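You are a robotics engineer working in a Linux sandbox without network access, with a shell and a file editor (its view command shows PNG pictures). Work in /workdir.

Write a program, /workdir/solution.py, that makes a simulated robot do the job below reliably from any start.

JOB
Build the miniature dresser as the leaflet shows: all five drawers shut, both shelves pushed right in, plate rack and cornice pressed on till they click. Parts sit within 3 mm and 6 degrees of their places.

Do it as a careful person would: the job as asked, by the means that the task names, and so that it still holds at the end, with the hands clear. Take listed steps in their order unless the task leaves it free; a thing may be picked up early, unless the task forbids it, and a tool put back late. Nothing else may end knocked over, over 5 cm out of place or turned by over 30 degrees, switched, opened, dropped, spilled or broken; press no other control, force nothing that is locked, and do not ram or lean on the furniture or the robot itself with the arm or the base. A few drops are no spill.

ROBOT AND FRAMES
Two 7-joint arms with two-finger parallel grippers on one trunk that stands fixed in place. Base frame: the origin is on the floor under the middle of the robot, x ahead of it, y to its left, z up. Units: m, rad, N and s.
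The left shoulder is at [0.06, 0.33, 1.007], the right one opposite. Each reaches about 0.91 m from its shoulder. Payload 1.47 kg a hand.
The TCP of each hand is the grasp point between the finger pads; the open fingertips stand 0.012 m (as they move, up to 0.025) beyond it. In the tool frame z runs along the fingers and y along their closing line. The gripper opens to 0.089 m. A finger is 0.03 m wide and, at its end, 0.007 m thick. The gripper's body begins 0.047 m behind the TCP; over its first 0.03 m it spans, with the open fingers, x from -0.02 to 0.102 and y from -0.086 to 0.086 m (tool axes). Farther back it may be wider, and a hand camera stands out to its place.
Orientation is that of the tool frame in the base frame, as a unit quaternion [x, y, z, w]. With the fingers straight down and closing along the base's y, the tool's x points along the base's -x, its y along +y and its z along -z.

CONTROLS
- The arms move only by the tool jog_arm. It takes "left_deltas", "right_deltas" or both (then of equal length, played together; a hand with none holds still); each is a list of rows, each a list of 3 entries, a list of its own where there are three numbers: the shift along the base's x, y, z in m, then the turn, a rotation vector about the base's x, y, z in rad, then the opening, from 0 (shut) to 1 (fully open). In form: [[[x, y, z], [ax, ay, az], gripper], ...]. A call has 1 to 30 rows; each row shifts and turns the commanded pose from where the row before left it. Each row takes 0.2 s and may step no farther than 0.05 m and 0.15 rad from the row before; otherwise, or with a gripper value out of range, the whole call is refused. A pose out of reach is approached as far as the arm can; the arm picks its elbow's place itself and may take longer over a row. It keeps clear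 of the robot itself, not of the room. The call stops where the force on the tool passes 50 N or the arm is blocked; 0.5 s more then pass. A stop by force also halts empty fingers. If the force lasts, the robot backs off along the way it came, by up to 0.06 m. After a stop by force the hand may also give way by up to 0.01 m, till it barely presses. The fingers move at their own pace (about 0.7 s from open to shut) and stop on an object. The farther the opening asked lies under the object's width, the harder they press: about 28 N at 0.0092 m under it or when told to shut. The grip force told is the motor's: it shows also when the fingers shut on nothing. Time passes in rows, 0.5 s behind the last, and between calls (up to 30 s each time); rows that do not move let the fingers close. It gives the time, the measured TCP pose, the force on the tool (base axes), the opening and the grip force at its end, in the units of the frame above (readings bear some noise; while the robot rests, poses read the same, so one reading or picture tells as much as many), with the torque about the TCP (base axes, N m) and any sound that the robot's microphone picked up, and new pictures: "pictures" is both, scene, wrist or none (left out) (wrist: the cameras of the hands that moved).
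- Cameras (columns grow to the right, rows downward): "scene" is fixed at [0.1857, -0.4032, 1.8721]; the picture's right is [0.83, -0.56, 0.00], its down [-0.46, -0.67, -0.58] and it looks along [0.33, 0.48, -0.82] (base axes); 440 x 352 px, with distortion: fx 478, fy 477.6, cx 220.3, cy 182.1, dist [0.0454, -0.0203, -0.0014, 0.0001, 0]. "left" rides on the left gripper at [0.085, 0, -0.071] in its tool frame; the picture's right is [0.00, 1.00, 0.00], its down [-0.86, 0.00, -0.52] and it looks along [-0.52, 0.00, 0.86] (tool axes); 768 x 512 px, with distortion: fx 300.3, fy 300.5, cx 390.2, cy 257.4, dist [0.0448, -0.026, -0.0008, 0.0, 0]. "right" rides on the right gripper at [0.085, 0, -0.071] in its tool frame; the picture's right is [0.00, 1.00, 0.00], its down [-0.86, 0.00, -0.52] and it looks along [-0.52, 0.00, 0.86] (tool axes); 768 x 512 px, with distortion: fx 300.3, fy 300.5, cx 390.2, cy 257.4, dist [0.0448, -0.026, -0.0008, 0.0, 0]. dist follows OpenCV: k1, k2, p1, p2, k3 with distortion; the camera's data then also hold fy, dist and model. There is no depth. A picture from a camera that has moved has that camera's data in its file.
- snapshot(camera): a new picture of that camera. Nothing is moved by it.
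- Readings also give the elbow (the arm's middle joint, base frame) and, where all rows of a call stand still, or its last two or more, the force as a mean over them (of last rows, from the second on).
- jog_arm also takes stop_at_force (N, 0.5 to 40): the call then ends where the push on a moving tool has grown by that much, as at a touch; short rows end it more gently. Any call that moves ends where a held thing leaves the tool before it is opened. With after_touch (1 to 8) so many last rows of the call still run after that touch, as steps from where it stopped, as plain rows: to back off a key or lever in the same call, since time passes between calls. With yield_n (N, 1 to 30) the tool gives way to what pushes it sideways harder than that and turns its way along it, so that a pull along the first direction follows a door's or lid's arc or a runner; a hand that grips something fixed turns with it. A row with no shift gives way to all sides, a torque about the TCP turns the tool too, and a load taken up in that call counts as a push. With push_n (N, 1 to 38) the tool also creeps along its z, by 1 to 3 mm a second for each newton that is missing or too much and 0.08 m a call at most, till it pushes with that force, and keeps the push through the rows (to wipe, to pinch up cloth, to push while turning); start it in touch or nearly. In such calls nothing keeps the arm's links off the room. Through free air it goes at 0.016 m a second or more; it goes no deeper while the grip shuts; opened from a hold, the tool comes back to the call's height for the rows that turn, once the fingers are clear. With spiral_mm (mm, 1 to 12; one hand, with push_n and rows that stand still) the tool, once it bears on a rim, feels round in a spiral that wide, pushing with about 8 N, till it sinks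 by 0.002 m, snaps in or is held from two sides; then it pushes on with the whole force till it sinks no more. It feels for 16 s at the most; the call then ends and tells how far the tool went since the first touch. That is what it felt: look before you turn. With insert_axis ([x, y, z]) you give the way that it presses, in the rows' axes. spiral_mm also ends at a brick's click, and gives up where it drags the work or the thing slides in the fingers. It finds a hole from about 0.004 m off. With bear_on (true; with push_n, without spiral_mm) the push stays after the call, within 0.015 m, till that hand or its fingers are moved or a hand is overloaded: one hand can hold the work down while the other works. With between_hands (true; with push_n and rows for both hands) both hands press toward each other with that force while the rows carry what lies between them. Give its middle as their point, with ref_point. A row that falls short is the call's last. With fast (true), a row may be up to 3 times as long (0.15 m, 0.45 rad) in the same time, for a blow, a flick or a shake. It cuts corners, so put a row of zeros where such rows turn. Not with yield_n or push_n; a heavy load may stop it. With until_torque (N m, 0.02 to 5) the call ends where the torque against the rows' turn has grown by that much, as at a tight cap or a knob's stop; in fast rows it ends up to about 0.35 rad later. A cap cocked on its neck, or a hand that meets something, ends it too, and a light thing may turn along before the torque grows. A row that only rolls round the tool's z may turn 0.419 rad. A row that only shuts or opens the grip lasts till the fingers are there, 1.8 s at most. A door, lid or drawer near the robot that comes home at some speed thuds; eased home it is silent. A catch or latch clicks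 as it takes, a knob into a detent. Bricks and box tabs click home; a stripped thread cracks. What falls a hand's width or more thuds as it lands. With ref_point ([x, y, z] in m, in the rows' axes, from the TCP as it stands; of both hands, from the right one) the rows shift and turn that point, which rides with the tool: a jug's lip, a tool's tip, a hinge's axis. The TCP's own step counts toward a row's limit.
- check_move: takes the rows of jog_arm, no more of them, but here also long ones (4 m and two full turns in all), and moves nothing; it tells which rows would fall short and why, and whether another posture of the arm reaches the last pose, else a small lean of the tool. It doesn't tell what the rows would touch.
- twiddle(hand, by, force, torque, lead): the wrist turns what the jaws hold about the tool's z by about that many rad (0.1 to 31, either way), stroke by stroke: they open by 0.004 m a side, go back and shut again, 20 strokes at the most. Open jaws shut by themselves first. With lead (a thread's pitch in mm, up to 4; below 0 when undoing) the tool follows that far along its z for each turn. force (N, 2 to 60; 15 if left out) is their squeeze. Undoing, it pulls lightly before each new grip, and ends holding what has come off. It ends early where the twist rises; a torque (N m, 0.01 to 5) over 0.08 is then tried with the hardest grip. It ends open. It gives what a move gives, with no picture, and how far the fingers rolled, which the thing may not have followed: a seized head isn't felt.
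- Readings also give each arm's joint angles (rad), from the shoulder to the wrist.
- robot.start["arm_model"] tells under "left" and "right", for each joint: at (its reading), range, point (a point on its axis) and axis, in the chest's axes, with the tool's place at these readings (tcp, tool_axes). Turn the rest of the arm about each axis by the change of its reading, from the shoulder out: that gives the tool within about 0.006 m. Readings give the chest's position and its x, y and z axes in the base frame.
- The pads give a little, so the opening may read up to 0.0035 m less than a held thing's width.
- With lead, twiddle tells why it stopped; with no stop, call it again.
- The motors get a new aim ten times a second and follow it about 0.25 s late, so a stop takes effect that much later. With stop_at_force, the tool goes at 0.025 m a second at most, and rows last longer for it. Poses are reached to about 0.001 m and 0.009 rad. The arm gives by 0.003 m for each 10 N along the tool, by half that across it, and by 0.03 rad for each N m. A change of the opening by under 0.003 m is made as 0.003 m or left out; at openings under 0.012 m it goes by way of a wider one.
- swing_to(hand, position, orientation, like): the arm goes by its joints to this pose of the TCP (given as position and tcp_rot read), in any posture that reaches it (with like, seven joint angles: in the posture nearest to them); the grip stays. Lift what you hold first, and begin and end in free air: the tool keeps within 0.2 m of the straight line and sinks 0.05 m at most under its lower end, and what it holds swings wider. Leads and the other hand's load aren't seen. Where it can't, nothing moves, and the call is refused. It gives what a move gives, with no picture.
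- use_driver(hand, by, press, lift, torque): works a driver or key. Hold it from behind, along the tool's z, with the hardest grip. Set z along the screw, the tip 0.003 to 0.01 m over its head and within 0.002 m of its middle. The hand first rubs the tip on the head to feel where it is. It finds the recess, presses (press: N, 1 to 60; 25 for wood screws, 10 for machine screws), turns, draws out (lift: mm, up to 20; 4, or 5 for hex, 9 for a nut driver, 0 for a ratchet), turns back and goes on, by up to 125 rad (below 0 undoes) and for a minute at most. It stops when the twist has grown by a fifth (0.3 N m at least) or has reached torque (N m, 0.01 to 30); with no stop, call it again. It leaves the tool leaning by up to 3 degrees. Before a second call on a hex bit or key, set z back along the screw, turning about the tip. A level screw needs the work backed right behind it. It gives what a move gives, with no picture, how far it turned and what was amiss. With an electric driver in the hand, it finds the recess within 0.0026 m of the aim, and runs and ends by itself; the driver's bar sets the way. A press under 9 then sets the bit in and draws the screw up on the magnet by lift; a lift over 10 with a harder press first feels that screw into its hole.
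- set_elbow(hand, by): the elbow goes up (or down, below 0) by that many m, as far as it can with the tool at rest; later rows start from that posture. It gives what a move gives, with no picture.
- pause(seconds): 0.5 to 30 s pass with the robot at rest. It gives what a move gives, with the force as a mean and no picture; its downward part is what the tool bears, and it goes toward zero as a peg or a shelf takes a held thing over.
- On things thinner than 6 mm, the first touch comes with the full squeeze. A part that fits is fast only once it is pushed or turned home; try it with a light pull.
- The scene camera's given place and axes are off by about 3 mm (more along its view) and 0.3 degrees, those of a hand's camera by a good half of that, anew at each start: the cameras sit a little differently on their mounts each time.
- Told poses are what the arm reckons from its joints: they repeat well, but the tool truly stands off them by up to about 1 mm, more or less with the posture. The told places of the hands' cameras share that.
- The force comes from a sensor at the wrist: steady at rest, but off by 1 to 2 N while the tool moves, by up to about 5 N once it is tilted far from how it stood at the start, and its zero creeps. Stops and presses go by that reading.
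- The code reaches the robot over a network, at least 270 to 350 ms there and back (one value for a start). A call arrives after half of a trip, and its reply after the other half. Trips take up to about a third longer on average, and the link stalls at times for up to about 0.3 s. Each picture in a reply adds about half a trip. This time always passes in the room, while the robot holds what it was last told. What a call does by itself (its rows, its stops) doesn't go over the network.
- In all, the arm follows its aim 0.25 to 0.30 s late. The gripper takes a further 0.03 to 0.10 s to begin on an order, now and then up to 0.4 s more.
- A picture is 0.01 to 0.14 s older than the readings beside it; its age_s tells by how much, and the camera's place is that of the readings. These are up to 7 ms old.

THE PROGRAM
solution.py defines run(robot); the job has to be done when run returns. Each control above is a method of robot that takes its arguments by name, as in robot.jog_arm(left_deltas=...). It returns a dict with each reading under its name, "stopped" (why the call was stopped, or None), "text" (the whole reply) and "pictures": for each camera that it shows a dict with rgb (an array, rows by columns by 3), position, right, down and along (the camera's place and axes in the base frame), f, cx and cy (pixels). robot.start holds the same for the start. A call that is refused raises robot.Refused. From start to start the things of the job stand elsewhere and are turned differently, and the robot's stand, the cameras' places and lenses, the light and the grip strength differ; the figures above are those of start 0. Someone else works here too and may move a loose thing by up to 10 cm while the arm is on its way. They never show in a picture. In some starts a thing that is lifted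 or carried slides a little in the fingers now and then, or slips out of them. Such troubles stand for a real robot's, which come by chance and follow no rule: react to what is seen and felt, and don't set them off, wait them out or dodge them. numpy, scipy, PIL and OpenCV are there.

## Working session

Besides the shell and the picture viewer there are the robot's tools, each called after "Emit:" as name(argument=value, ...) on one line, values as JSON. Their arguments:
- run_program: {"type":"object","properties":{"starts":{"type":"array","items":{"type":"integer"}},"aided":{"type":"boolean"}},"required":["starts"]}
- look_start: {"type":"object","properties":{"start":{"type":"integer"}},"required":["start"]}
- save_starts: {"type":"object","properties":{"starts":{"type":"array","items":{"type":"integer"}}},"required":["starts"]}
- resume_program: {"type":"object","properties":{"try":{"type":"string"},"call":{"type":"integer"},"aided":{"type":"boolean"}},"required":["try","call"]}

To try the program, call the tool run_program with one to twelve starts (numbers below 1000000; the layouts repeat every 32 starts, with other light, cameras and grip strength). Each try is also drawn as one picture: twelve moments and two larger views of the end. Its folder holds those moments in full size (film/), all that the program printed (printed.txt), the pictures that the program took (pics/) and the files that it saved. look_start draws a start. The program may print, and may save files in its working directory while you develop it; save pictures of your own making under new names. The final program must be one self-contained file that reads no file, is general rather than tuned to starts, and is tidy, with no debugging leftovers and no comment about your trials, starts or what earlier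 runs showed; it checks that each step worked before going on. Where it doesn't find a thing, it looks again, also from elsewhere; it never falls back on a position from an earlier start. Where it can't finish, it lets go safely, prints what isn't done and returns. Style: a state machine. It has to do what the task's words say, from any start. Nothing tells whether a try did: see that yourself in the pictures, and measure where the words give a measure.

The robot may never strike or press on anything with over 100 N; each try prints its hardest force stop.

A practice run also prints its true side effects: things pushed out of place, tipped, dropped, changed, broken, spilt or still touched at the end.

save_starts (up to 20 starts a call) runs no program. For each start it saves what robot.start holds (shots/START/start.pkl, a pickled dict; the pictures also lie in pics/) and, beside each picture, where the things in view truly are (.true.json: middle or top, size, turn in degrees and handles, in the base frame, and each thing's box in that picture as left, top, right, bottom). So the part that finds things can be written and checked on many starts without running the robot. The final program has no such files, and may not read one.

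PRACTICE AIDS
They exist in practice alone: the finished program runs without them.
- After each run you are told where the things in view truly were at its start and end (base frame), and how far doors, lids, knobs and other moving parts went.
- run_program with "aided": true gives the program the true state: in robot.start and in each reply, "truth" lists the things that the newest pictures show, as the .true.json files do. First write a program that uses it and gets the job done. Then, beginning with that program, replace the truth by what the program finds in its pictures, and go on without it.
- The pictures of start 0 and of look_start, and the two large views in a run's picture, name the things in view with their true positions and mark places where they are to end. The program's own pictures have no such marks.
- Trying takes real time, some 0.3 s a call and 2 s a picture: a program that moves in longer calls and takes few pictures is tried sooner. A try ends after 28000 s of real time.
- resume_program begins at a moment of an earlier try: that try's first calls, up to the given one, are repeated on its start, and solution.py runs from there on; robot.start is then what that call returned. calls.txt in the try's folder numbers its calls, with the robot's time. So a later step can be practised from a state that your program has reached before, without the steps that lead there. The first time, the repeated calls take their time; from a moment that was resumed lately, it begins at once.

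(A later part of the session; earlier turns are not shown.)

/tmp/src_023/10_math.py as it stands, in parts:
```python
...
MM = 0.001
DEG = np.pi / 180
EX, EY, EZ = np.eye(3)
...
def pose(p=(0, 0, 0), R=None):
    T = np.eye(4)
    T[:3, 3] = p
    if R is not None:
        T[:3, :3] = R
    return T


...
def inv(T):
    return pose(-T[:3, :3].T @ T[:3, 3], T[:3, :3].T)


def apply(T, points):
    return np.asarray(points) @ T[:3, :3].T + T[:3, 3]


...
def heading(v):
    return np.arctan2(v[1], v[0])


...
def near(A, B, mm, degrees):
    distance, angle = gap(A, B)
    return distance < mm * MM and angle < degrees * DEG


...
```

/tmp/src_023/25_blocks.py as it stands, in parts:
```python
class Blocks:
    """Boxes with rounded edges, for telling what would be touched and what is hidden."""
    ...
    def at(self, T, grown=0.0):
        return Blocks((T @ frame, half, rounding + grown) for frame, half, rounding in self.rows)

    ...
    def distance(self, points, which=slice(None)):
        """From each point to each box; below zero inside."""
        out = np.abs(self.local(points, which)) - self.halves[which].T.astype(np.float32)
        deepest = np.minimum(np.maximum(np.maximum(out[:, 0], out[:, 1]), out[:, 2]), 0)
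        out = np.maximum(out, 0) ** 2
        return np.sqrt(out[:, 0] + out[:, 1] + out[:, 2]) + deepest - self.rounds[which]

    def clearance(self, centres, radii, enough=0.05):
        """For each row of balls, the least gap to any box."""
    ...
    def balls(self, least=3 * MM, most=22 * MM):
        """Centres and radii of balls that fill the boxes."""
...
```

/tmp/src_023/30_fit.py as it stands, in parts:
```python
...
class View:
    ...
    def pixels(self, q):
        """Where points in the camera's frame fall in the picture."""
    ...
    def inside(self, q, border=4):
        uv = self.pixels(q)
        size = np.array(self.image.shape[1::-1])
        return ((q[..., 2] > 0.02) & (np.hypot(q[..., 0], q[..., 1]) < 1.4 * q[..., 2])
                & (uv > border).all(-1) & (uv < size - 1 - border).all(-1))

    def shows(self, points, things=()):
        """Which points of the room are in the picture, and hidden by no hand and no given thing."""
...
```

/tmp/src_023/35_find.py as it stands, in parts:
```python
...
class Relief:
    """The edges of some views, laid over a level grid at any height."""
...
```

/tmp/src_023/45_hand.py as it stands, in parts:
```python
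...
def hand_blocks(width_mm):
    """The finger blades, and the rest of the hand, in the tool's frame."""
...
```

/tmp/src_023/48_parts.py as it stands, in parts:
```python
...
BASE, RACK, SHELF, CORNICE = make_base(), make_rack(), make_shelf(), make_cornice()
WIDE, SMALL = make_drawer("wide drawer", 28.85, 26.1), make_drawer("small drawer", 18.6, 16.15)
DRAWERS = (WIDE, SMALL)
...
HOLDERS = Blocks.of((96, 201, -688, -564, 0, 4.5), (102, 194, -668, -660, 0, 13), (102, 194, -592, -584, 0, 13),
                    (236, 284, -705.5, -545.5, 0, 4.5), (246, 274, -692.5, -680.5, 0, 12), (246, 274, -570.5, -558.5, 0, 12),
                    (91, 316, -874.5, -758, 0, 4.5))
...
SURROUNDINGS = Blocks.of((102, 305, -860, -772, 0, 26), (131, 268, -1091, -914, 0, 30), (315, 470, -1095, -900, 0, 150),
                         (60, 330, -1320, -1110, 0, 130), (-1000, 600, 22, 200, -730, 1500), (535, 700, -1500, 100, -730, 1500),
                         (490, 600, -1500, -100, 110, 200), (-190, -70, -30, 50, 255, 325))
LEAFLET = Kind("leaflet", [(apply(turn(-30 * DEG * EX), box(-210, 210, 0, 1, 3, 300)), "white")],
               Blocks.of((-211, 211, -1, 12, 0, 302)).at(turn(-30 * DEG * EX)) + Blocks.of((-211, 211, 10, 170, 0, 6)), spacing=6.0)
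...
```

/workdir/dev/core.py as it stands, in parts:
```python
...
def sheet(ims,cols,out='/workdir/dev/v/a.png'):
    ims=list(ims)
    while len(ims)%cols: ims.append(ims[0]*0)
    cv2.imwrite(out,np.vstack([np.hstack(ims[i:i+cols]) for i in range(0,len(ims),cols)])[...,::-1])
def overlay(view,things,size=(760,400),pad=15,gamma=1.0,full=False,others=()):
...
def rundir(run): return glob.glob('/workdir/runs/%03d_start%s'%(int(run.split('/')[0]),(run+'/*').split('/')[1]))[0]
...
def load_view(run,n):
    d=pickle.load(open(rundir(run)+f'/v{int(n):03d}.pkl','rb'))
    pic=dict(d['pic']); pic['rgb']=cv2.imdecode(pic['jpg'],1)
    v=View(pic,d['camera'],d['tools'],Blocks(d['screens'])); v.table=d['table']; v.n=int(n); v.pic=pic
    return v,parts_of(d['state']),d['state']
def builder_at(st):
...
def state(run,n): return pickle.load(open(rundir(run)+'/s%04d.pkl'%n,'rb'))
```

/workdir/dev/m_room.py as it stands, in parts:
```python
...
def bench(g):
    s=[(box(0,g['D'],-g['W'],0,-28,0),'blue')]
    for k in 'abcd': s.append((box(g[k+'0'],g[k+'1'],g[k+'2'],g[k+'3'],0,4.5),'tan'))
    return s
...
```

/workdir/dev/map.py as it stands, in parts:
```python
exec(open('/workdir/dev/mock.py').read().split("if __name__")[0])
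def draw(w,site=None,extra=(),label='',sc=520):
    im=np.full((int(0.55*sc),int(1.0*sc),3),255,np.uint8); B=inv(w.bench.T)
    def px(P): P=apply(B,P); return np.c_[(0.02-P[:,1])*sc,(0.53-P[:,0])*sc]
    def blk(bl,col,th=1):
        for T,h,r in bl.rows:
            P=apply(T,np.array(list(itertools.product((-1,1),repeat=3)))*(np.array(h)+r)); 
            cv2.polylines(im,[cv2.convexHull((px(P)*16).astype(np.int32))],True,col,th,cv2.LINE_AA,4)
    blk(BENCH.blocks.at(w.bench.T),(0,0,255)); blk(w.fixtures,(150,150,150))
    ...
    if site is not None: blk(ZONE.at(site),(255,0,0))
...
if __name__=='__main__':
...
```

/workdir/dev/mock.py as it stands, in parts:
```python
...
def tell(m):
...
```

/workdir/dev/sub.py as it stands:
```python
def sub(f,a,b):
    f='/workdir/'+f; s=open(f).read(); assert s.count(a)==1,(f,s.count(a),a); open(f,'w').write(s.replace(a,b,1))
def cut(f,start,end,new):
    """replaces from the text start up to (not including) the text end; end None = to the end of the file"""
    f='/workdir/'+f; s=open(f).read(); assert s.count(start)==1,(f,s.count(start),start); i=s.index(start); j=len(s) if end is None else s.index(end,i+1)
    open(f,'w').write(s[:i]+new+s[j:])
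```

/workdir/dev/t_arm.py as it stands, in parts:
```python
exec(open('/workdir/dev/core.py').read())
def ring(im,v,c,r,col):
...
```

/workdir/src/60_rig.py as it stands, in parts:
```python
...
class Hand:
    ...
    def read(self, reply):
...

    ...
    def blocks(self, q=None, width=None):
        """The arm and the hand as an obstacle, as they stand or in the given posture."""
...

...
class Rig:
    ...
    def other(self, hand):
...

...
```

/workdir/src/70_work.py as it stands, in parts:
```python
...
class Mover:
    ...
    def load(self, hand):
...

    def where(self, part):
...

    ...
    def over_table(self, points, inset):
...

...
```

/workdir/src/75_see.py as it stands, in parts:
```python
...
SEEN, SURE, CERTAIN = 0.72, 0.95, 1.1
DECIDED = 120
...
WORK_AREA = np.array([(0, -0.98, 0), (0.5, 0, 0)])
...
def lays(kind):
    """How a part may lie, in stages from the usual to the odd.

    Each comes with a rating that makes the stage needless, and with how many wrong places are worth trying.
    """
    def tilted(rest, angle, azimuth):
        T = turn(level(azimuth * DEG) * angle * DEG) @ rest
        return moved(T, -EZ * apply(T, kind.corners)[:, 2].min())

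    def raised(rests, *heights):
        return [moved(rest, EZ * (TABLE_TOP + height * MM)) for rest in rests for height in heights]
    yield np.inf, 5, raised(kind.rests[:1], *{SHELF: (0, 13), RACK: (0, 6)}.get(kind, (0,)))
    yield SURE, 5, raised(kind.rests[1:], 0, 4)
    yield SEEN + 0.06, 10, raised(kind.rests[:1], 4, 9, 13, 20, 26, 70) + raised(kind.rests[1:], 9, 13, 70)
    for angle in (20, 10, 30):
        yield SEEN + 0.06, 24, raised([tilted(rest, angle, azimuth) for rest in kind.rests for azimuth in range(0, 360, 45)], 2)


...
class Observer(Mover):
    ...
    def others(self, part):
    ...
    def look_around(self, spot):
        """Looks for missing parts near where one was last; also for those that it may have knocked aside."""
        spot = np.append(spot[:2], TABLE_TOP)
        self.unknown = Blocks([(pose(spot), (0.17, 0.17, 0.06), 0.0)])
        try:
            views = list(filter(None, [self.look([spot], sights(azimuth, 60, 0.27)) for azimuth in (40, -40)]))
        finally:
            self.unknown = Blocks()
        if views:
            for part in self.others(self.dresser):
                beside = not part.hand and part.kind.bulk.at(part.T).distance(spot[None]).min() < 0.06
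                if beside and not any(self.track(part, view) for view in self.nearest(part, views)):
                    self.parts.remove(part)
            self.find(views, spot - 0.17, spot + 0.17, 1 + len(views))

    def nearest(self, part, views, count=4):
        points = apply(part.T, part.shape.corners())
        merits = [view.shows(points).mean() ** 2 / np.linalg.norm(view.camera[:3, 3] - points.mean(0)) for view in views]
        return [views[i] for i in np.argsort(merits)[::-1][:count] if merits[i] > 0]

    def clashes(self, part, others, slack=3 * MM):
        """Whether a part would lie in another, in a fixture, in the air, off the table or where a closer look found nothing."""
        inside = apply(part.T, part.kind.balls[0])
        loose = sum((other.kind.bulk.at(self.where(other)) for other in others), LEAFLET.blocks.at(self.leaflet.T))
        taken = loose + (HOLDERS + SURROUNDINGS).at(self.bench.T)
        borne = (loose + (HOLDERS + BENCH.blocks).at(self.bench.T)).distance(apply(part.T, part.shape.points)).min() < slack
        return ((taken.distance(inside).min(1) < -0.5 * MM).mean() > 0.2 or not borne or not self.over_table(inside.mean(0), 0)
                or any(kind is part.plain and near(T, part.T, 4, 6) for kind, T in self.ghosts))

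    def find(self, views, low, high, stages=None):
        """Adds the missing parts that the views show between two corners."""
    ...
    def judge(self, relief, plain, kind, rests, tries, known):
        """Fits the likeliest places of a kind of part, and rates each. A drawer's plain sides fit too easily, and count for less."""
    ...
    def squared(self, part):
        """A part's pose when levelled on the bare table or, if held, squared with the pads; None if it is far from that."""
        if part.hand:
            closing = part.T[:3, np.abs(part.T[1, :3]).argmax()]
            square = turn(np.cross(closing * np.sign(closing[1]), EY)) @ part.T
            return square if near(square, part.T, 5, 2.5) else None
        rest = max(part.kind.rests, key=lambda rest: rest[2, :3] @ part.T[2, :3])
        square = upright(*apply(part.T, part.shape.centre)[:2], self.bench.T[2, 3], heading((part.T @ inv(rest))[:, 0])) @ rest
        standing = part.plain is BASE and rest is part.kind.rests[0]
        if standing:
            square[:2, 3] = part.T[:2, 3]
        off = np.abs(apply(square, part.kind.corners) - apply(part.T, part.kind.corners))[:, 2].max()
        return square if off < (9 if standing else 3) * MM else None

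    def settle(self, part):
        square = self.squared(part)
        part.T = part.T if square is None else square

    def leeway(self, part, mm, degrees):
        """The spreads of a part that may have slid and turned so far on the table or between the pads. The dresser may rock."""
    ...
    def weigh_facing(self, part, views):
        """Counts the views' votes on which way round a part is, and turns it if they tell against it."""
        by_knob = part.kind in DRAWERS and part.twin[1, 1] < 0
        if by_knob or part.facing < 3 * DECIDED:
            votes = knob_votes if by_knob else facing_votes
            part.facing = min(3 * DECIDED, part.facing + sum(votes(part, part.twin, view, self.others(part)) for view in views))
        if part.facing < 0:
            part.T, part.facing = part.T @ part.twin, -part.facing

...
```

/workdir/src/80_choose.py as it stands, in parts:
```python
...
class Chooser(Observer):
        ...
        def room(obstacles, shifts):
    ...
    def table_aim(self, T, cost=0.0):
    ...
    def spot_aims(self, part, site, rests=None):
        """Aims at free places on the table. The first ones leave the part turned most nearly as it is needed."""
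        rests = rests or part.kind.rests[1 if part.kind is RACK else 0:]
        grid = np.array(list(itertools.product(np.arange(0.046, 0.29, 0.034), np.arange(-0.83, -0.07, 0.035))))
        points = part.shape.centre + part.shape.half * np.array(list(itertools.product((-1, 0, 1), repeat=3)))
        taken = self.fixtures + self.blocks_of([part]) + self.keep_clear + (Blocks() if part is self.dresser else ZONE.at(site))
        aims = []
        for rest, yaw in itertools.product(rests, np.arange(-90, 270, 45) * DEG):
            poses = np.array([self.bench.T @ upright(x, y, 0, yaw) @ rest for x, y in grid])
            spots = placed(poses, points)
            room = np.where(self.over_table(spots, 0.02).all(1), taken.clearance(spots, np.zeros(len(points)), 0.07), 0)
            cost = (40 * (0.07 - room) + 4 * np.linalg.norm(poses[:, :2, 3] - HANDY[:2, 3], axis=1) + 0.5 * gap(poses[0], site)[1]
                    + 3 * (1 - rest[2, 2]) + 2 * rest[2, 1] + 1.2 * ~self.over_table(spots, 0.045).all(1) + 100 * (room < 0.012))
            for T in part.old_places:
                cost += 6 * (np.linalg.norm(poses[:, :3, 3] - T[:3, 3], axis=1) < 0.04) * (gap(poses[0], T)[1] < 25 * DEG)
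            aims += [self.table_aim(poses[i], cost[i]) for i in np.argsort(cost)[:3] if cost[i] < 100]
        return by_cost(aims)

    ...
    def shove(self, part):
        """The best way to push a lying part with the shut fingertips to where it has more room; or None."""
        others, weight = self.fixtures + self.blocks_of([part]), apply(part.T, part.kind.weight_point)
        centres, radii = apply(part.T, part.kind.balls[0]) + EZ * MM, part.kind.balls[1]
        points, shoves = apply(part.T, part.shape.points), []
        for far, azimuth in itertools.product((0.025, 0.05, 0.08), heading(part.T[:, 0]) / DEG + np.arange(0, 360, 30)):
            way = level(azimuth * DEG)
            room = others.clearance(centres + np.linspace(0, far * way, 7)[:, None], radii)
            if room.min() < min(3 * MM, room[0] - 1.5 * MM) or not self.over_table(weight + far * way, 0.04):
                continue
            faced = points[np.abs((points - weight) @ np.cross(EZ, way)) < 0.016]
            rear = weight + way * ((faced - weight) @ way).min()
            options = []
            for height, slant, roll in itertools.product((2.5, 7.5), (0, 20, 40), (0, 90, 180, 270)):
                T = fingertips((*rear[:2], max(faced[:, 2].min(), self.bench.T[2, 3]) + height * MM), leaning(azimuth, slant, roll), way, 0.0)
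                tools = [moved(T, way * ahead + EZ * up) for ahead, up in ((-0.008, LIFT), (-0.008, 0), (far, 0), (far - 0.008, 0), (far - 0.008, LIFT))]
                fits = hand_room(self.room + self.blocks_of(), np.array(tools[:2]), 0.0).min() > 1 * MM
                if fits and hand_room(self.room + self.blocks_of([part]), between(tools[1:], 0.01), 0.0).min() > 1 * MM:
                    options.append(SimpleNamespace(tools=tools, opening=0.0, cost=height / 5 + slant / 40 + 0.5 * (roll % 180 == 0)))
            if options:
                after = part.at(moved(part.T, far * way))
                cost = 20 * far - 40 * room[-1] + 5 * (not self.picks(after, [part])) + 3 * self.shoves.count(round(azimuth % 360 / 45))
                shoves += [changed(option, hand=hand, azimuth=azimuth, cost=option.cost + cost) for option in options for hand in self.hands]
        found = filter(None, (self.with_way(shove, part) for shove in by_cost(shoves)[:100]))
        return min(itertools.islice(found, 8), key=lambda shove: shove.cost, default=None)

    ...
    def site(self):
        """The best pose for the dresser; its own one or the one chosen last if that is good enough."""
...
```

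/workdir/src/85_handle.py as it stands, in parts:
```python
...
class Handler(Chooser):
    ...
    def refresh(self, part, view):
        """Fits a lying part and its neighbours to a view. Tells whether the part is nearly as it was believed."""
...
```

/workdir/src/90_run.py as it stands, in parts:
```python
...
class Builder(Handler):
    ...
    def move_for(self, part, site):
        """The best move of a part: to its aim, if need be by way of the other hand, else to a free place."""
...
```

```bash
cd /workdir; cat > /tmp/e.py <<'E'
exec(open('/workdir/dev/sub.py').read())
sub('src/80_choose.py','''            aims += [self.table_aim(poses[i], cost[i]) for i in np.argsort(cost)[:3] if cost[i] < 100]
''','''            order = np.argsort(cost)
            apart = np.sort(np.unique(grid[order, 1] // 0.14, return_index=True)[1])
            aims += [self.table_aim(poses[i], cost[i]) for i in order[apart[:3]] if cost[i] < 100]
''')
E
python3 /tmp/e.py; cat > /tmp/e.py <<'E'
exec(open('/workdir/dev/core.py').read())
st=state('23/19',168); w=builder_at(st); views=[load_view('23/19',n)[0] for n in (41,42)]
it=iter(views); w.look=lambda *a,**k: next(it)
def show(w): print([(p.kind.name[:2],apply(p.T,p.shape.centre).round(3).tolist(),round(np.arccos(p.T[2,2])/DEG)) for p in w.parts if p.kind in DRAWERS])
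show(w); print([(t['name'][:2],t['centre'],t['tilt']) for t in load_view('23/19',42)[2]['truth'] if 'drawer' in t['name']])
t=time.time(); w.look_around(st['gone'][-1]); show(w); print(time.time()-t)
w.find(views,st['gone'][-1]-0.17,st['gone'][-1]+0.17); show(w); print(time.time()-t)
w.find([load_view('23/19',n)[0] for n in range(43,50)],*apply(w.bench.T,WORK_AREA)); show(w); print(time.time()-t)
sheet([overlay(v,[p for p in w.parts if p.kind in DRAWERS and np.linalg.norm(p.T[:2,3]-st['gone'][-1][:2])<0.1],(760,560),40,0.7,others=w.parts) for v in views],2)
E
OMP_NUM_THREADS=1 python3 /tmp/e.py
```

```text
[('sm', [0.637, 0.233, 0.739], 0), ('wi', [0.595, 0.364, 0.744], 0), ('sm', [0.701, 0.19, 0.739], 0), ('sm', [0.715, 0.365, 0.739], 0)]
[('sm', [0.715, 0.366, 0.738], 0), ('sm', [0.635, 0.234, 0.738], 0), ('sm', [0.702, 0.189, 0.738], 0), ('wi', [0.669, 0.22, 0.753], 33), ('wi', [0.595, 0.365, 0.743], 0)]
[('sm', [0.635, 0.234, 0.738], 0), ('wi', [0.595, 0.364, 0.744], 0), ('sm', [0.703, 0.188, 0.738], 0), ('sm', [0.715, 0.365, 0.739], 0)]
7.485459089279175
[('sm', [0.635, 0.234, 0.738], 0), ('wi', [0.595, 0.364, 0.744], 0), ('sm', [0.703, 0.188, 0.738], 0), ('sm', [0.715, 0.365, 0.739], 0), ('wi', [0.82, 0.159, 0.768], 71)]
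25.459927558898926
[('sm', [0.635, 0.234, 0.738], 0), ('wi', [0.595, 0.364, 0.744], 0), ('sm', [0.703, 0.188, 0.738], 0), ('sm', [0.715, 0.365, 0.739], 0), ('wi', [0.82, 0.159, 0.768], 71)]
26.426514863967896
```

View /workdir/dev/v/a.png

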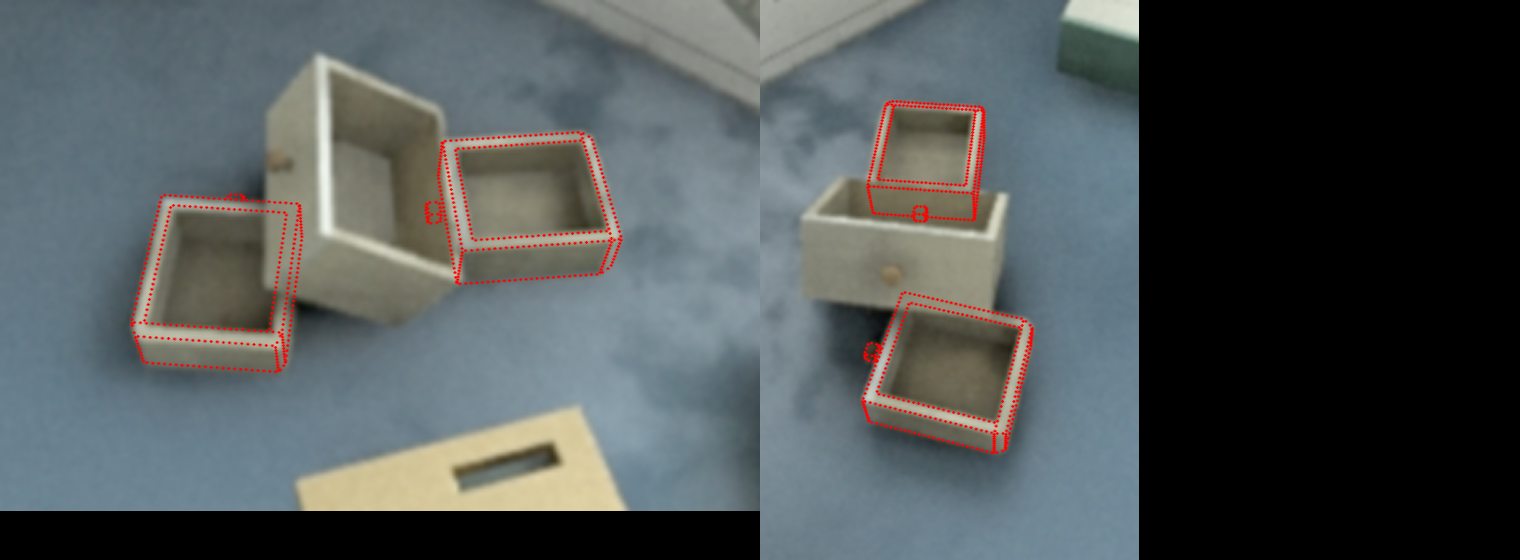

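```bash
cd /workdir; sed -n 1,164p src/35_find.py; cat > /tmp/e.py <<'E'
exec(open('/workdir/dev/core.py').read())
st=state('23/19',168); w=builder_at(st); views=[load_view('23/19',n)[0] for n in (41,42)]
sp=st['gone'][-1]; relief=Relief(views,sp-0.17,sp+0.17,0.09)
for k,(enough,tries,rests) in enumerate(lays(WIDE)):
    t=time.time(); J=w.judge(relief,WIDE,WIDE,rests,tries,w.parts); J.sort(key=lambda i:-i[0])
    print(k,'%.0fs'%(time.time()-t),[(round(s,2),apply(p.T,p.shape.centre).round(3).tolist(),round(np.arccos(p.T[2,2])/DEG),w.clashes(p,w.parts)) for s,p in J[:4]])
E
OMP_NUM_THREADS=1 python3 /tmp/e.py
```

```text
# ---------------------------------------------------------------- finding shapes in pictures

def edge_field(view):
    """For each pixel a complex number: how clear an edge is there, and twice the heading that it has if level."""
    gx, gy = (cv2.Sobel(view.image, cv2.CV_32F, *order, scale=0.125) for order in ((1, 0), (0, 1)))
    tensor = (gx * gx - gy * gy).sum(2) + 2j * (gx * gy).sum(2)
    size = np.abs(tensor).astype(np.float32) + 1e-6
    clear = size / (size + (1.2 * view.grain) ** 2) * size / cv2.dilate(size, np.ones((3, 3)))
    across = np.sqrt(tensor / size)
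    rows, columns = np.indices(size.shape)
    x, y = (columns - view.centre[0]) / view.focus[0], (rows - view.centre[1]) / view.focus[1]
    normal = np.stack([across.real, across.imag, -x * across.real - y * across.imag], -1) @ view.camera[:2, :3].T
    field = -(normal[..., 0] + 1j * normal[..., 1]) ** 2
    field *= clear / (np.abs(field) + 1e-9)
    return np.dstack([field.real, field.imag]).astype(np.float32)


class Relief:
    """The edges of some views, laid over a level grid at any height."""

    def __init__(self, views, low, high, rim, cell=2 * MM):
        self.views, self.cell, self.low = views, cell, np.asarray(low[:2]) - rim
        self.rim = round(rim / cell)
        self.shape = tuple(np.rint((np.asarray(high[:2]) + rim - self.low) / cell).astype(int))
        self.spots = np.moveaxis(np.indices(self.shape), 0, -1) * cell + self.low
        self.fields, self.layers = [self.prepare(view) for view in views], {}

    def prepare(self, view):
        """A view's widened edges, with a weight that is zero where a hand is in the way."""
        middle = np.append(self.spots.mean((0, 1)), TABLE_TOP)
        blur = np.clip(0.8 * self.cell * view.focus[0] / np.linalg.norm(view.camera[:3, 3] - middle), 1, 2.5)
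        field = cv2.GaussianBlur(edge_field(view), (0, 0), blur) * (1.6 * blur)
        field /= np.maximum(1, np.linalg.norm(field, axis=2, keepdims=True))
        height, width = field.shape[:2]
        uv = np.moveaxis(np.mgrid[2:height:4, 2:width:4][::-1], 0, -1)
        rays = np.dstack([(uv - view.centre) / view.focus, np.ones(uv.shape[:2])]).reshape(-1, 3)
        free = ~view.screens.hides(view.camera[:3, 3], apply(view.camera, rays * 2))
        free = cv2.resize(free.reshape(uv.shape[:2]).astype(np.float32), (width, height))[..., None]
        return np.dstack([field * free, free]).astype(np.float32)

    def layer(self, number):
        if number not in self.layers:
            points = np.dstack([self.spots, np.full(self.shape, number * self.cell)])[::4, ::4]
            total = np.zeros((*self.shape, 3), np.float32)
            to_fine = np.float32([[4, 0, 0], [0, 4, 0]])
            for view, field in zip(self.views, self.fields):
                q = apply(inv(view.camera), points)
                sharpness = np.minimum(1, (self.cell * view.focus[0] / np.linalg.norm(q, axis=2) / 2) ** 2)
                coarse = np.dstack([view.pixels(q), sharpness * (np.hypot(q[..., 0], q[..., 1]) < 1.5 * q[..., 2])])
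                fine = cv2.warpAffine(np.clip(coarse, -1e4, 1e4).astype(np.float32), to_fine, self.shape[::-1],
                                      borderMode=cv2.BORDER_REPLICATE)
                total += cv2.remap(field, fine[..., 0], fine[..., 1], cv2.INTER_LINEAR) * fine[..., 2:]
            self.layers[number] = np.ascontiguousarray(np.moveaxis(total[..., :2] / (total[..., 2:] + 0.05), 2, 0))
        return self.layers[number]

    def candidates(self, shape, rest, yaws, count):
        """The likeliest poses of a shape that lies as in rest, but shifted and turned; each with a score."""
        points, dirs = apply(rest, shape.points), shape.dirs @ rest[:3, :3].T
        eyes = apply(inv(rest), [rest[:3, 3] + 0.3 * EZ + 0.15 * level(a) for a in np.arange(5) * 72 * DEG])
        shown = np.mean([~shape.hides(eye, shape.points) for eye in eyes], 0) > 0.7
        usable = np.flatnonzero(shown & (np.abs(dirs[:, 2]) < 0.5))
        usable = np.random.default_rng(0).permutation(usable)[:70]
        points, slants = points[usable], 2 * np.arctan2(dirs[usable, 1], dirs[usable, 0])
        layers = [self.layer(round(z / self.cell)) for z in points[:, 2]]
        rows, columns = np.array(self.shape) - 2 * self.rim
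        best, best_yaw = np.full((rows, columns), -np.inf, np.float32), np.zeros((rows, columns))
        for yaw in yaws:
            score = np.zeros((rows, columns), np.float32)
            cells = np.clip(np.rint(apply(turn(EZ * yaw), points)[:, :2] / self.cell).astype(int), -self.rim, self.rim) + self.rim
            for layer, (i, j), slant in zip(layers, cells, slants + 2 * yaw):
                for plane, share in zip(layer, (np.cos(slant), np.sin(slant))):
                    cv2.scaleAdd(plane[i:i + rows, j:j + columns], share, score, score)
            best_yaw[score > best] = yaw
            best = np.maximum(best, score)
        peaks = np.argwhere(best == cv2.dilate(best, np.ones((9, 9))))
        peaks = peaks[np.argsort(-best[tuple(peaks.T)])[:count]]
        return [(best[i, j] / len(points), upright(*self.spots[i + self.rim, j + self.rim], 0, best_yaw[i, j]) @ rest) for i, j in peaks]


# Each colour's warmth and greenness, taken against the table's, and how much the warmth varies.
TINTS = {"table": (0.0, 0.0, 0.08), "green": (0.29, 0.125, 0.1), "white": (0.39, 0.0, 0.1), "beige": (0.55, 0.025, 0.11),
         "yellow": (0.77, 0.075, 0.14), "brown": (0.85, 0.01, 0.15), "tan": (0.75, 0.02, 0.17)}


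def tint(colours):
    red, green, blue = np.log(colours + 6).T
    return np.column_stack([red - blue, green - (red + blue) / 2])


def table_tint(view, bench):
    """The tint of the bare table in a view, or None if too little of it shows."""
    spots = apply(bench, np.random.default_rng(0).uniform((0, -1, 0), (0.4, 0, 0), (1500, 3)))
    tints = tint(view.colours(spots[view.shows(spots)]))
    bluest = tints[tints[:, 0] < min(-0.1, np.percentile(tints[:, 0], 60))] if len(tints) else tints
    return np.median(bluest, 0) if len(bluest) > 60 else None


def colour_votes(thing, view, others, frame=None):
    """For each pixel on a thing, how much its colour speaks for the thing (up to 1) or against it (down to -1).

    Strong light washes the parts out to white, and the darker table only to a light blue.
    """
    T = thing.pose_in(view)
    q = apply(inv(view.camera) @ (T if frame is None else frame), thing.shape.corners(5 * MM))
    if q[:, 2].min() < 0.02:
        return np.zeros(0)
    step = max(1 / view.focus[0], np.ptp(q[:, :2] / q[:, 2:], axis=0).prod() ** 0.5 / 90)
    x, y = (np.arange(max(-1.3, line.min()), min(1.3, line.max()), step) for line in (q[:, :2] / q[:, 2:]).T)
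    rays = np.stack(np.meshgrid(x, y, [1.0]), -1).reshape(-1, 3)
    own = inv(T) @ view.camera
    solids, depth = thing.shape.first_hit(own[:3, 3], rays @ own[:3, :3].T)
    spots = apply(view.camera, rays[solids >= 0] * depth[solids >= 0, None])
    seen = view.shows(spots, [other for other in others if other is not thing])
    colours = view.colours(spots[seen])
    tints = tint(colours) - view.table

    def density(expected):
        return np.exp(-0.5 * (((tints[:, 0] - expected[..., 0]) / expected[..., 2]) ** 2 + ((tints[:, 1] - expected[..., 1]) / 0.035) ** 2))
    expected = np.array([TINTS[colour] for colour in thing.shape.colours])[solids[solids >= 0][seen]]
    odds = np.log(density(expected) + 0.02) - np.log(2 * density(np.array(TINTS["table"])) + 0.15)
    washed = (colours > 0.9 * view.white).any(1) & (tints[:, 0] > 0.15)
    return np.clip(odds / 2, np.where(washed, 0.4, -1), 1) * (colours.max(1) > 18)


def rating(thing, views, others):
    """How well edges and colours agree with a thing: about 1 where it is there, under 0.7 where it isn't."""
    votes = np.concatenate([colour_votes(thing, view, others) for view in views])
    return support(thing, views, others, 1.2) + 0.3 * votes.sum() / (np.abs(votes).sum() + 5)


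def facing_votes(thing, twin, view, others):
    """How much more a view speaks for a thing as it is than for the same thing turned by twin."""
    def votes(one, frame):
        total = 0.5 * colour_votes(one, view, others, frame).sum()
        for trace in traces_of(one, [view], others, 9999):
            places, strength = trace.match(2)
            total += (trace.weight * (strength * np.exp(-0.5 * (places / 1.2) ** 2) - 0.55)).sum()
        return total

    margins = []
    for T in (thing.T, thing.T @ twin):
        one = thing.at(T)
        refine([one], [view], [spread(1, 1)], others, reaches=(2, 1.5))
        margins.append(votes(one, one.pose_in(view)) - votes(one.at(one.T @ twin), one.pose_in(view)))
    return (margins[0] - margins[1]) / 2


def knob_votes(drawer, twin, view, others):
    """How much more a view speaks for a drawer as it is than for the same one turned by twin, going by its brown knob."""
    spots = np.array(list(itertools.product((-1.5, -0.75, 0, 0.75, 1.5), (-5.5, -4.5, -3.5), (-1.5, 0, 1.5)))) * MM + EZ * drawer.shape.centre[2]

    def votes(T):
        eye = apply(inv(T), view.camera[:3, 3])
        points = np.array([apply(T, spots + EX * aside) for aside in (0, -6.5 * MM, 6.5 * MM)])
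        seen = view.shows(points.reshape(-1, 3), others).reshape(3, -1).all(0) & ~Blocks(drawer.kind.blocks.rows[:-1]).hides(eye, spots)
        if seen.mean() < 0.6:
            return 0
        warmth = np.array([tint(view.colours(line[seen]))[:, 0] for line in points])
        contrast, ray = np.percentile(warmth[0] - warmth[1:].max(0), 80), eye - spots.mean(0)
        would_show = abs(unit(ray)[0]) < 0.75 and np.linalg.norm(ray) < 0.4
        return 130 * (contrast > 0.16) - 65 * (contrast < 0.08 and would_show)
    return votes(drawer.pose_in(view)) - votes(drawer.pose_in(view) @ twin)
0 1s [(np.float64(0.65), [0.694, 0.19, 0.735], 5, False), (np.float64(0.57), [0.641, 0.238, 0.737], 8, False), (np.float64(0.44), [0.704, 0.36, 0.746], 3, np.True_), (np.float64(0.04), [0.519, 0.107, 0.747], 3, False)]
1 2s [(np.float64(0.48), [0.783, 0.17, 0.765], 94, np.True_), (np.float64(0.42), [0.482, 0.096, 0.766], 86, True), (np.float64(0.29), [0.639, 0.07, 0.762], 90, False), (np.float64(0.18), [0.496, 0.036, 0.752], 60, False)]
2 4s [(np.float64(0.63), [0.788, 0.278, 0.765], 112, False), (np.float64(0.32), [0.816, 0.215, 0.765], 61, False), (np.float64(0.32), [0.577, 0.046, 0.826], 95, False), (np.float64(0.27), [0.64, 0.09, 0.762], 128, False)]
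3 10s [(np.float64(0.8), [0.82, 0.159, 0.767], 71, False), (np.float64(0.54), [0.821, 0.245, 0.759], 52, False), (np.float64(0.38), [0.826, 0.055, 0.755], 98, False), (np.float64(0.33), [0.501, 0.081, 0.76], 74, False)]
4 10s [(np.float64(0.24), [0.681, 0.344, 0.764], 104, False), (np.float64(0.19), [0.679, 0.346, 0.762], 86, False), (np.float64(0.19), [0.728, 0.209, 0.758], 120, False), (np.float64(0.18), [0.724, 0.196, 0.765], 125, False)]
5 10s [(np.float64(1.14), [0.669, 0.22, 0.754], 34, False), (np.float64(0.79), [0.819, 0.166, 0.77], 52, np.True_), (np.float64(0.6), [0.822, 0.247, 0.767], 141, False), (np.float64(0.55), [0.784, 0.266, 0.763], 135, False)]
```

```bash
cd /workdir; cat > /tmp/e.py <<'E'
exec(open('/workdir/dev/sub.py').read())
sub('src/75_see.py','''merits = [view.shows(points).mean() ** 2''','''merits = [view.shows(points, [self.leaflet]).mean() ** 2''')
sub('src/75_see.py','''        loose = sum((other.kind.bulk.at(self.where(other)) for other in others), LEAFLET.blocks.at(self.leaflet.T))
        taken = loose + (HOLDERS + SURROUNDINGS).at(self.bench.T)
''','''        loose = sum((other.kind.bulk.at(self.where(other)) for other in others), Blocks())
''')
sub('src/75_see.py','''        return ((taken.distance(inside).min(1) < -0.5 * MM).mean() > 0.2 or not borne or not self.over_table(inside.mean(0), 0)
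''','''        return (((loose + self.fixtures).distance(inside).min(1) < -0.5 * MM).mean() > 0.2 or not borne or not self.over_table(inside.mean(0), 0)
''')
sub('src/75_see.py','''        yield SEEN + 0.06, 24,''','''        yield SEEN + 0.11, 24,''')
sub('src/75_see.py','''self.find(views, spot - 0.17, spot + 0.17, 1 + len(views))''','''self.find(views, spot - 0.17, spot + 0.17, None if len(views) > 1 else 2)''')
E
python3 /tmp/e.py; cat > /tmp/e.py <<'E'
exec(open('/workdir/dev/core.py').read())
st=state('23/19',168); w=builder_at(st); views=[load_view('23/19',n)[0] for n in (41,42)]
it=iter(views); w.look=lambda *a,**k: next(it)
def show(w): print([(p.kind.name[:2],apply(p.T,p.shape.centre).round(3).tolist(),round(np.arccos(p.T[2,2])/DEG)) for p in w.parts if p.kind in DRAWERS])
t=time.time(); w.look_around(st['gone'][-1]); show(w); print(time.time()-t)
exec(open('/workdir/dev/mock.py').read().split("def tell")[1].split("if __name__")[0].join(['def tell','']))
p=w.parts[-1]; print(tell(w.move_for(p,w.site())))
t=time.time(); s=w.shove(p); print(s and (s.hand.name,s.azimuth,s.cost,[T[:3,3] for T in s.tools]),time.time()-t)
for c in (444,457,465,474):
  fs=sorted(glob.glob(rundir('23/15')+'/s*.pkl')); 
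  for f in fs:
    if 0<=int(f[-8:-4])-c<8:
      w=builder_at(pickle.load(open(f,'rb')))
      for p in w.parts:
        if p.kind is SHELF and not p.hand:
            t=time.time(); s=w.shove(p); print(f[-8:],(inv(w.bench.T)@p.T@pose(p.shape.centre))[:3,3],s and (s.hand.name,round(s.azimuth),s.cost,[apply(inv(w.bench.T),T[:3,3]) for T in s.tools[1:3]],s.tools[1][:3,2]),time.time()-t)
E
OMP_NUM_THREADS=1 python3 /tmp/e.py
```

```text
[('sm', [0.635, 0.234, 0.738], 0), ('wi', [0.595, 0.364, 0.744], 0), ('sm', [0.703, 0.188, 0.738], 0), ('sm', [0.715, 0.365, 0.739], 0), ('wi', [0.669, 0.22, 0.754], 34)]
37.34112811088562
l c4.5 pick[0.0, 58.0, 5.24, 3.14] g[0.0, -9.0, 25.0] o74 left 21 o74
('left', np.float64(-137.88304234594645), np.float64(1.8808522466440054), [array([0.7075, 0.2533, 0.797 ]), array([0.7075, 0.2533, 0.757 ]), array([0.683 , 0.2312, 0.757 ]), array([0.6889, 0.2366, 0.757 ]), array([0.6889, 0.2366, 0.797 ])]) 6.465178489685059
0448.pkl [ 0.0788 -0.5939 -0.0001] ('left', 155, np.float64(7.000025008366658), [array([ 0.1205, -0.6131,  0.0311]), array([ 0.0906, -0.599 ,  0.0311])], array([-0.,  0., -1.])) 2.6448614597320557
0471.pkl [ 0.0754 -0.5961  0.0061] ('right', 423, np.float64(0.9190444766125831), [array([ 0.044 , -0.6512,  0.0261]), array([ 0.0591, -0.6218,  0.0261])], array([ 0.,  0., -1.])) 3.3545889854431152
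```

```bash
cd /workdir; cat > /tmp/e.py <<'E'
exec(open('/workdir/dev/core.py').read())
ims=[]
for n in (100,101,102,103,104,105):
    v,parts,st=load_view('23/15',n); tt=[t for t in pickle.load(open(rundir('23/15')+f'/v{n:03d}.pkl','rb'))['truth'] or [] if 'shelf' in t['name'] and t['centre'][2]<0.76]
    print(n,tt and (tt[0]['centre'],tt[0]['yaw'],tt[0]['tilt']))
    c=np.array([0.556,-0.085,0.735]); u=v.pixels(apply(inv(v.camera),c)).astype(int); u=np.clip(u,(130,90),(768-130,512-90))
    im=(255*(np.clip(v.image,0,255)/255)**0.7).astype(np.uint8)[u[1]-90:u[1]+90,u[0]-130:u[0]+130]
    ims.append(cv2.resize(im,None,fx=2.2,fy=2.2,interpolation=cv2.INTER_CUBIC)[::-1,::-1])
sheet(ims,3)
for r in SHELF.rests: print(r[2],(r@pose(SHELF.shape.centre))[2,3])
E
OMP_NUM_THREADS=1 python3 /tmp/e.py; sed -n 380,425p runs/023_start15/log.txt | cut -c1-170
```

```text
100 ([0.556, -0.085, 0.732], -86.0, 158)
101 ([0.556, -0.085, 0.732], -86.0, 158)
102 ([0.556, -0.085, 0.732], -86.0, 158)
103 ([0.556, -0.085, 0.732], -86.0, 158)
104 ([0.556, -0.085, 0.732], -86.0, 158)
105 ([0.556, -0.085, 0.732], -86.0, 158)
[0. 0. 1. 0.] 0.0055
[0. 1. 0. 0.] 0.012150000000000001
[ 0.     -0.3477 -0.9376  0.0114] 0.001974880140530884
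  TROUBLE no hand can take the shelf call 457 v 99
RECOVER upper shelf call 457 t=None cpu 324
PLAN upper shelf call 457 t=None cpu 324
SURVEY upper shelf call 457 t=None cpu 324
    facing shelf 0 -> 10 
    found [('shelf', '(0.556 -0.085 0.733 y93 t161)', 10)]
PLAN upper shelf call 465 t=None cpu 331
FETCH upper shelf call 465 t=None cpu 331
    move shelf NONE
    LOSE shelf (0.542 -0.085 0.734 y93 t161) v 101
  TROUBLE no hand can take the shelf call 465 v 101
RECOVER upper shelf call 465 t=None cpu 332
PLAN upper shelf call 465 t=None cpu 332
SURVEY upper shelf call 465 t=None cpu 332
    facing shelf 0 -> 10 
    found [('shelf', '(0.555 -0.085 0.735 y93 t160)', 10)]
PLAN upper shelf call 471 t=None cpu 340
FETCH upper shelf call 471 t=None cpu 340
    move shelf r c5.4 pick 1,24,1.31,0 g[-50.  12. -21.] o30 -> l 2,11,1.57,3.14 g[ -0. -19.   6.] at [0.6  0.17 0.83] slot left 6 o21
    track v104 shelf   [1.9 0.9 1.4|-4.3 2.0 -0.0] r1.19
    facing shelf 10 -> 29 TURNED
PLAN upper shelf call 474 t=None cpu 346
FETCH upper shelf call 474 t=None cpu 346
    move shelf NONE
    LOSE shelf (0.565 -0.082 0.745 y-87 t156) v 104
  TROUBLE no hand can take the shelf call 474 v 104
RECOVER upper shelf call 474 t=None cpu 347
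PLAN upper shelf call 474 t=None cpu 347
SURVEY upper shelf call 474 t=None cpu 347
    facing shelf 0 -> 2 
    found [('shelf', '(0.554 -0.085 0.737 y-88 t155)', 2)]
PLAN upper shelf call 483 t=None cpu 355
FETCH upper shelf call 483 t=None cpu 355
    move shelf r c4.5 pick 1,24,1.57,0 g[ 43.  12. -19.] o30 -> l 2,11,1.57,3.14 g[ -0. -19.   6.] at [ 0.6  -0.16  0.91] slot left 6 o21
    track v107 shelf   [-1.0 -0.4 2.6|0.1 -0.6 0.2] r1.18
    facing shelf 2 -> 5 
    track v108 shelf   [-0.4 -0.5 5.0|-1.6 -4.5 -0.8] r1.14
    facing shelf 5 -> 154 
    track v108 base   [-1.1 -0.0 -0.4|-0.3 -0.1 0.2] r1.17
PLAN upper shelf call 492 t=None cpu 366
FETCH upper shelf call 492 t=None cpu 366
    move shelf NONE
    LOSE shelf (0.567 -0.083 0.741 y-86 t160) v 108
  TROUBLE no hand can take the shelf call 492 v 108
RECOVER upper shelf call 492 t=None cpu 367
PLAN upper shelf call 492 t=None cpu 367
```

View /workdir/dev/v/a.png

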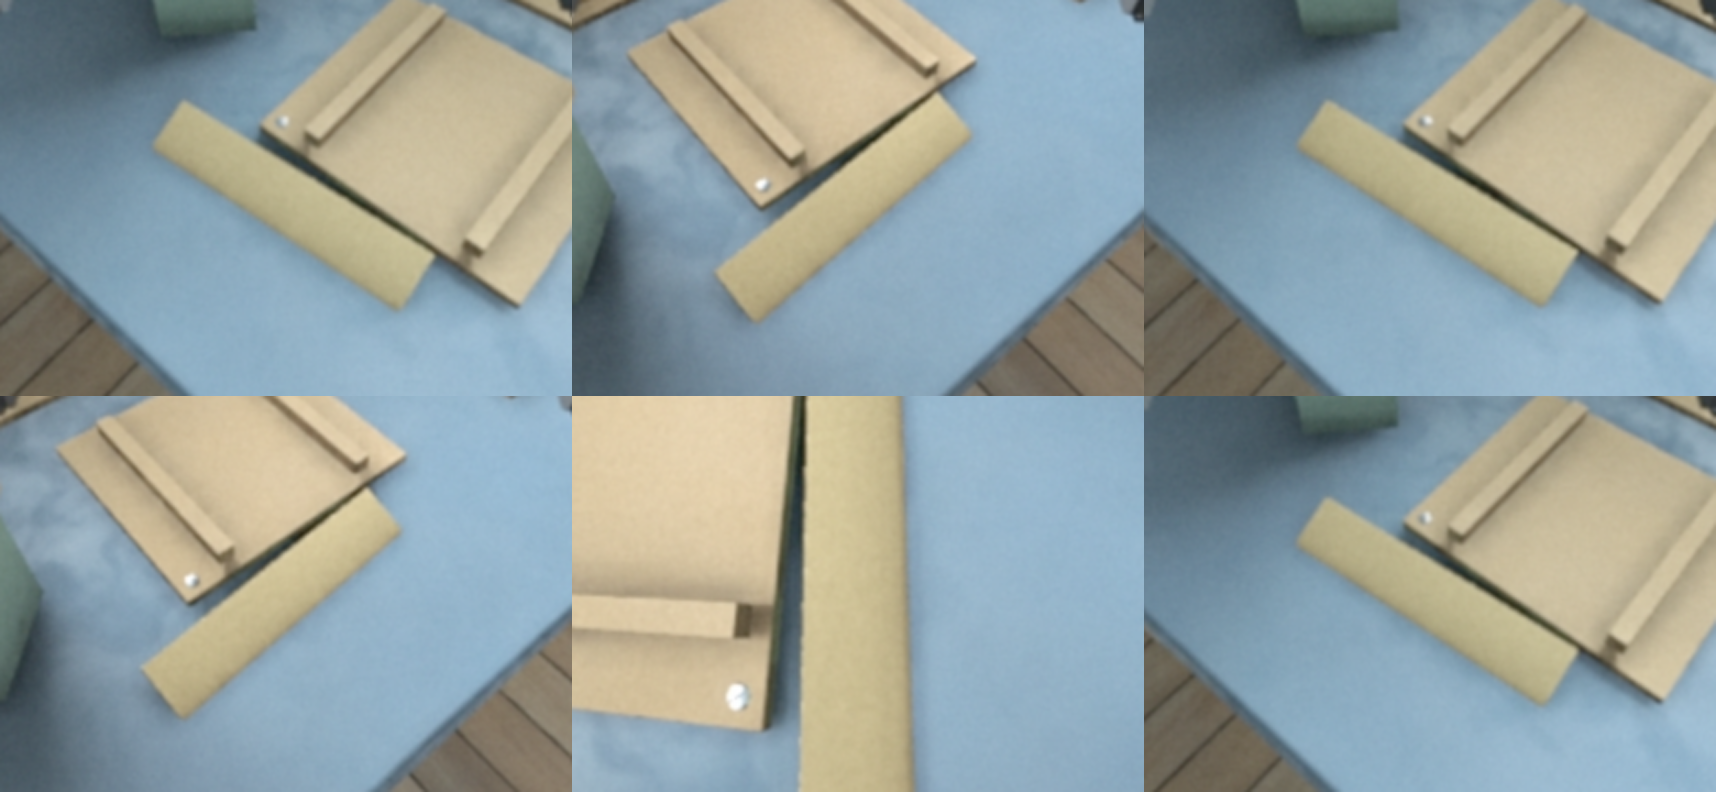

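```bash
cd /workdir; cat > /tmp/e.py <<'E'
exec(open('/workdir/dev/sub.py').read())
sub('src/75_see.py','''        """A part's pose when levelled on the bare table or, if held, squared with the pads; None if it is far from that."""''',
'''        """A part's pose when levelled on the bare table or, if held, squared with the pads; None if it is far from that.

        A part that has nothing to lean on is levelled from further off.
        """''')
cut('src/75_see.py','''        standing = part.plain is BASE and rest''','''    def settle(self''','''        standing = part.plain is BASE and rest is part.kind.rests[0]
        if standing:
            square[:2, 3] = part.T[:2, 3]
        off = np.abs(apply(square, part.kind.corners) - apply(part.T, part.kind.corners))[:, 2].max()
        if 3 * MM < off < 9 * MM and not standing:
            beside = [other for other in self.parts if other.hand or not near(other.T, part.T, 15, 180)]
            props = sum((other.kind.bulk.at(self.where(other)) for other in beside), self.fixtures)
            return square if props.distance(apply(square, part.shape.points)).min() > -1 * MM else None
        return square if off < 9 * MM else None

''')
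sub('src/75_see.py','''        """Counts the views' votes on which way round a part is, and turns it if they tell against it."""
''','''        """Counts the views' votes on which way round a part is, and turns it if they tell against it or it would be sunk in the table."""
        sunk = [apply(self.where(part) @ T, part.kind.corners)[:, 2].min() < self.bench.T[2, 3] - 3.5 * MM for T in (np.eye(4), part.twin)]
        part.facing += DECIDED * (int(sunk[1]) - int(sunk[0]))
''')
sub('src/80_choose.py','''        centres, radii = apply(part.T, part.kind.balls[0]) + EZ * MM, part.kind.balls[1]
        points, shoves = apply(part.T, part.shape.points), []
''','''        points, shoves = apply(part.T, part.shape.points), []
''')
sub('src/80_choose.py','''            room = others.clearance(centres + np.linspace(0, far * way, 7)[:, None], radii)
            if room.min() < min(3 * MM, room[0] - 1.5 * MM) or not self.over_table(weight + far * way, 0.04):
''','''            room = np.array([others.distance(points + by + EZ * MM).min(1) for by in np.linspace(0, far * way, 7)])
            if (room < 0).mean(1).max() > (room[0] < 0).mean() + 0.01 or not self.over_table(weight + far * way, 0.04):
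''')
sub('src/80_choose.py','''40 * room[-1] + 5''','''40 * min(0.05, room[-1].min()) + 5''')
E
python3 /tmp/e.py; cat > /tmp/e.py <<'E'
exec(open('/workdir/dev/map.py').read().split("if __name__=='__main__':\n    ims")[0])
ims=[]
for c,ns in ((457,(100,101)),(465,(102,103)),(474,(105,106))):
    st=state('23/15',c); w=builder_at(st); views=[load_view('23/15',n)[0] for n in ns]
    it=iter(views); w.look=lambda *a,**k: next(it); w.look_around(st['gone'][-1]); p=w.parts[-1]
    def show(): print(p.kind.name,apply(p.T,p.shape.centre).round(4),round(heading(p.T[:,0])/DEG),round(np.arccos(p.T[2,2])/DEG),round(p.facing))
    show()
    for n in (104,107,108): w.refresh(p,load_view('23/15',n)[0]); show()
    m=w.move_for(p,w.site()); print(tell(m))
    t=time.time(); s=w.shove(p); print(s and (s.hand.name,round(s.azimuth),s.cost,[apply(inv(w.bench.T),T[:3,3]) for T in s.tools[1:3]],s.tools[1][:3,2]),time.time()-t)
    ims.append(draw(w,None,[hand_blocks(0)[0].at(T) for T in s.tools[1:3]],sc=800))
sheet(ims,2)
E
OMP_NUM_THREADS=1 python3 /tmp/e.py
```

```text
shelf [ 0.555  -0.0839  0.7313] -87 160 110
shelf [ 0.5567 -0.0849  0.7313] -86 160 235
shelf [ 0.556  -0.0858  0.7313] -87 160 356
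shelf [ 0.5556 -0.0852  0.7313] -87 160 476
NONE
('right', 93, np.float64(1.6152028886527963), [array([ 0.0827, -0.6785,  0.0261]), array([ 0.0807, -0.6456,  0.0261])], array([-0.,  0., -1.])) 2.8282418251037598
shelf [ 0.5549 -0.0839  0.7313] -87 160 110
shelf [ 0.5567 -0.0848  0.7313] -86 160 233
shelf [ 0.556  -0.0858  0.7313] -87 160 354
shelf [ 0.5556 -0.0852  0.7313] -87 160 474
NONE
('right', 93, np.float64(1.395483691421043), [array([ 0.0827, -0.6786,  0.0261]), array([ 0.0807, -0.6457,  0.0261])], array([-0.,  0., -1.])) 2.8203225135803223
shelf [ 0.5541 -0.0854  0.7375] -88 155 122
shelf [ 0.5556 -0.0852  0.7366] -88 156 283
shelf [ 0.5557 -0.0858  0.7313] -87 160 403
shelf [ 0.5554 -0.0856  0.7313] -87 160 523
NONE
('right', 93, np.float64(1.4382191902561612), [array([ 0.0823, -0.679 ,  0.0261]), array([ 0.0803, -0.646 ,  0.0261])], array([-0.,  0., -1.])) 2.83804988861084
```

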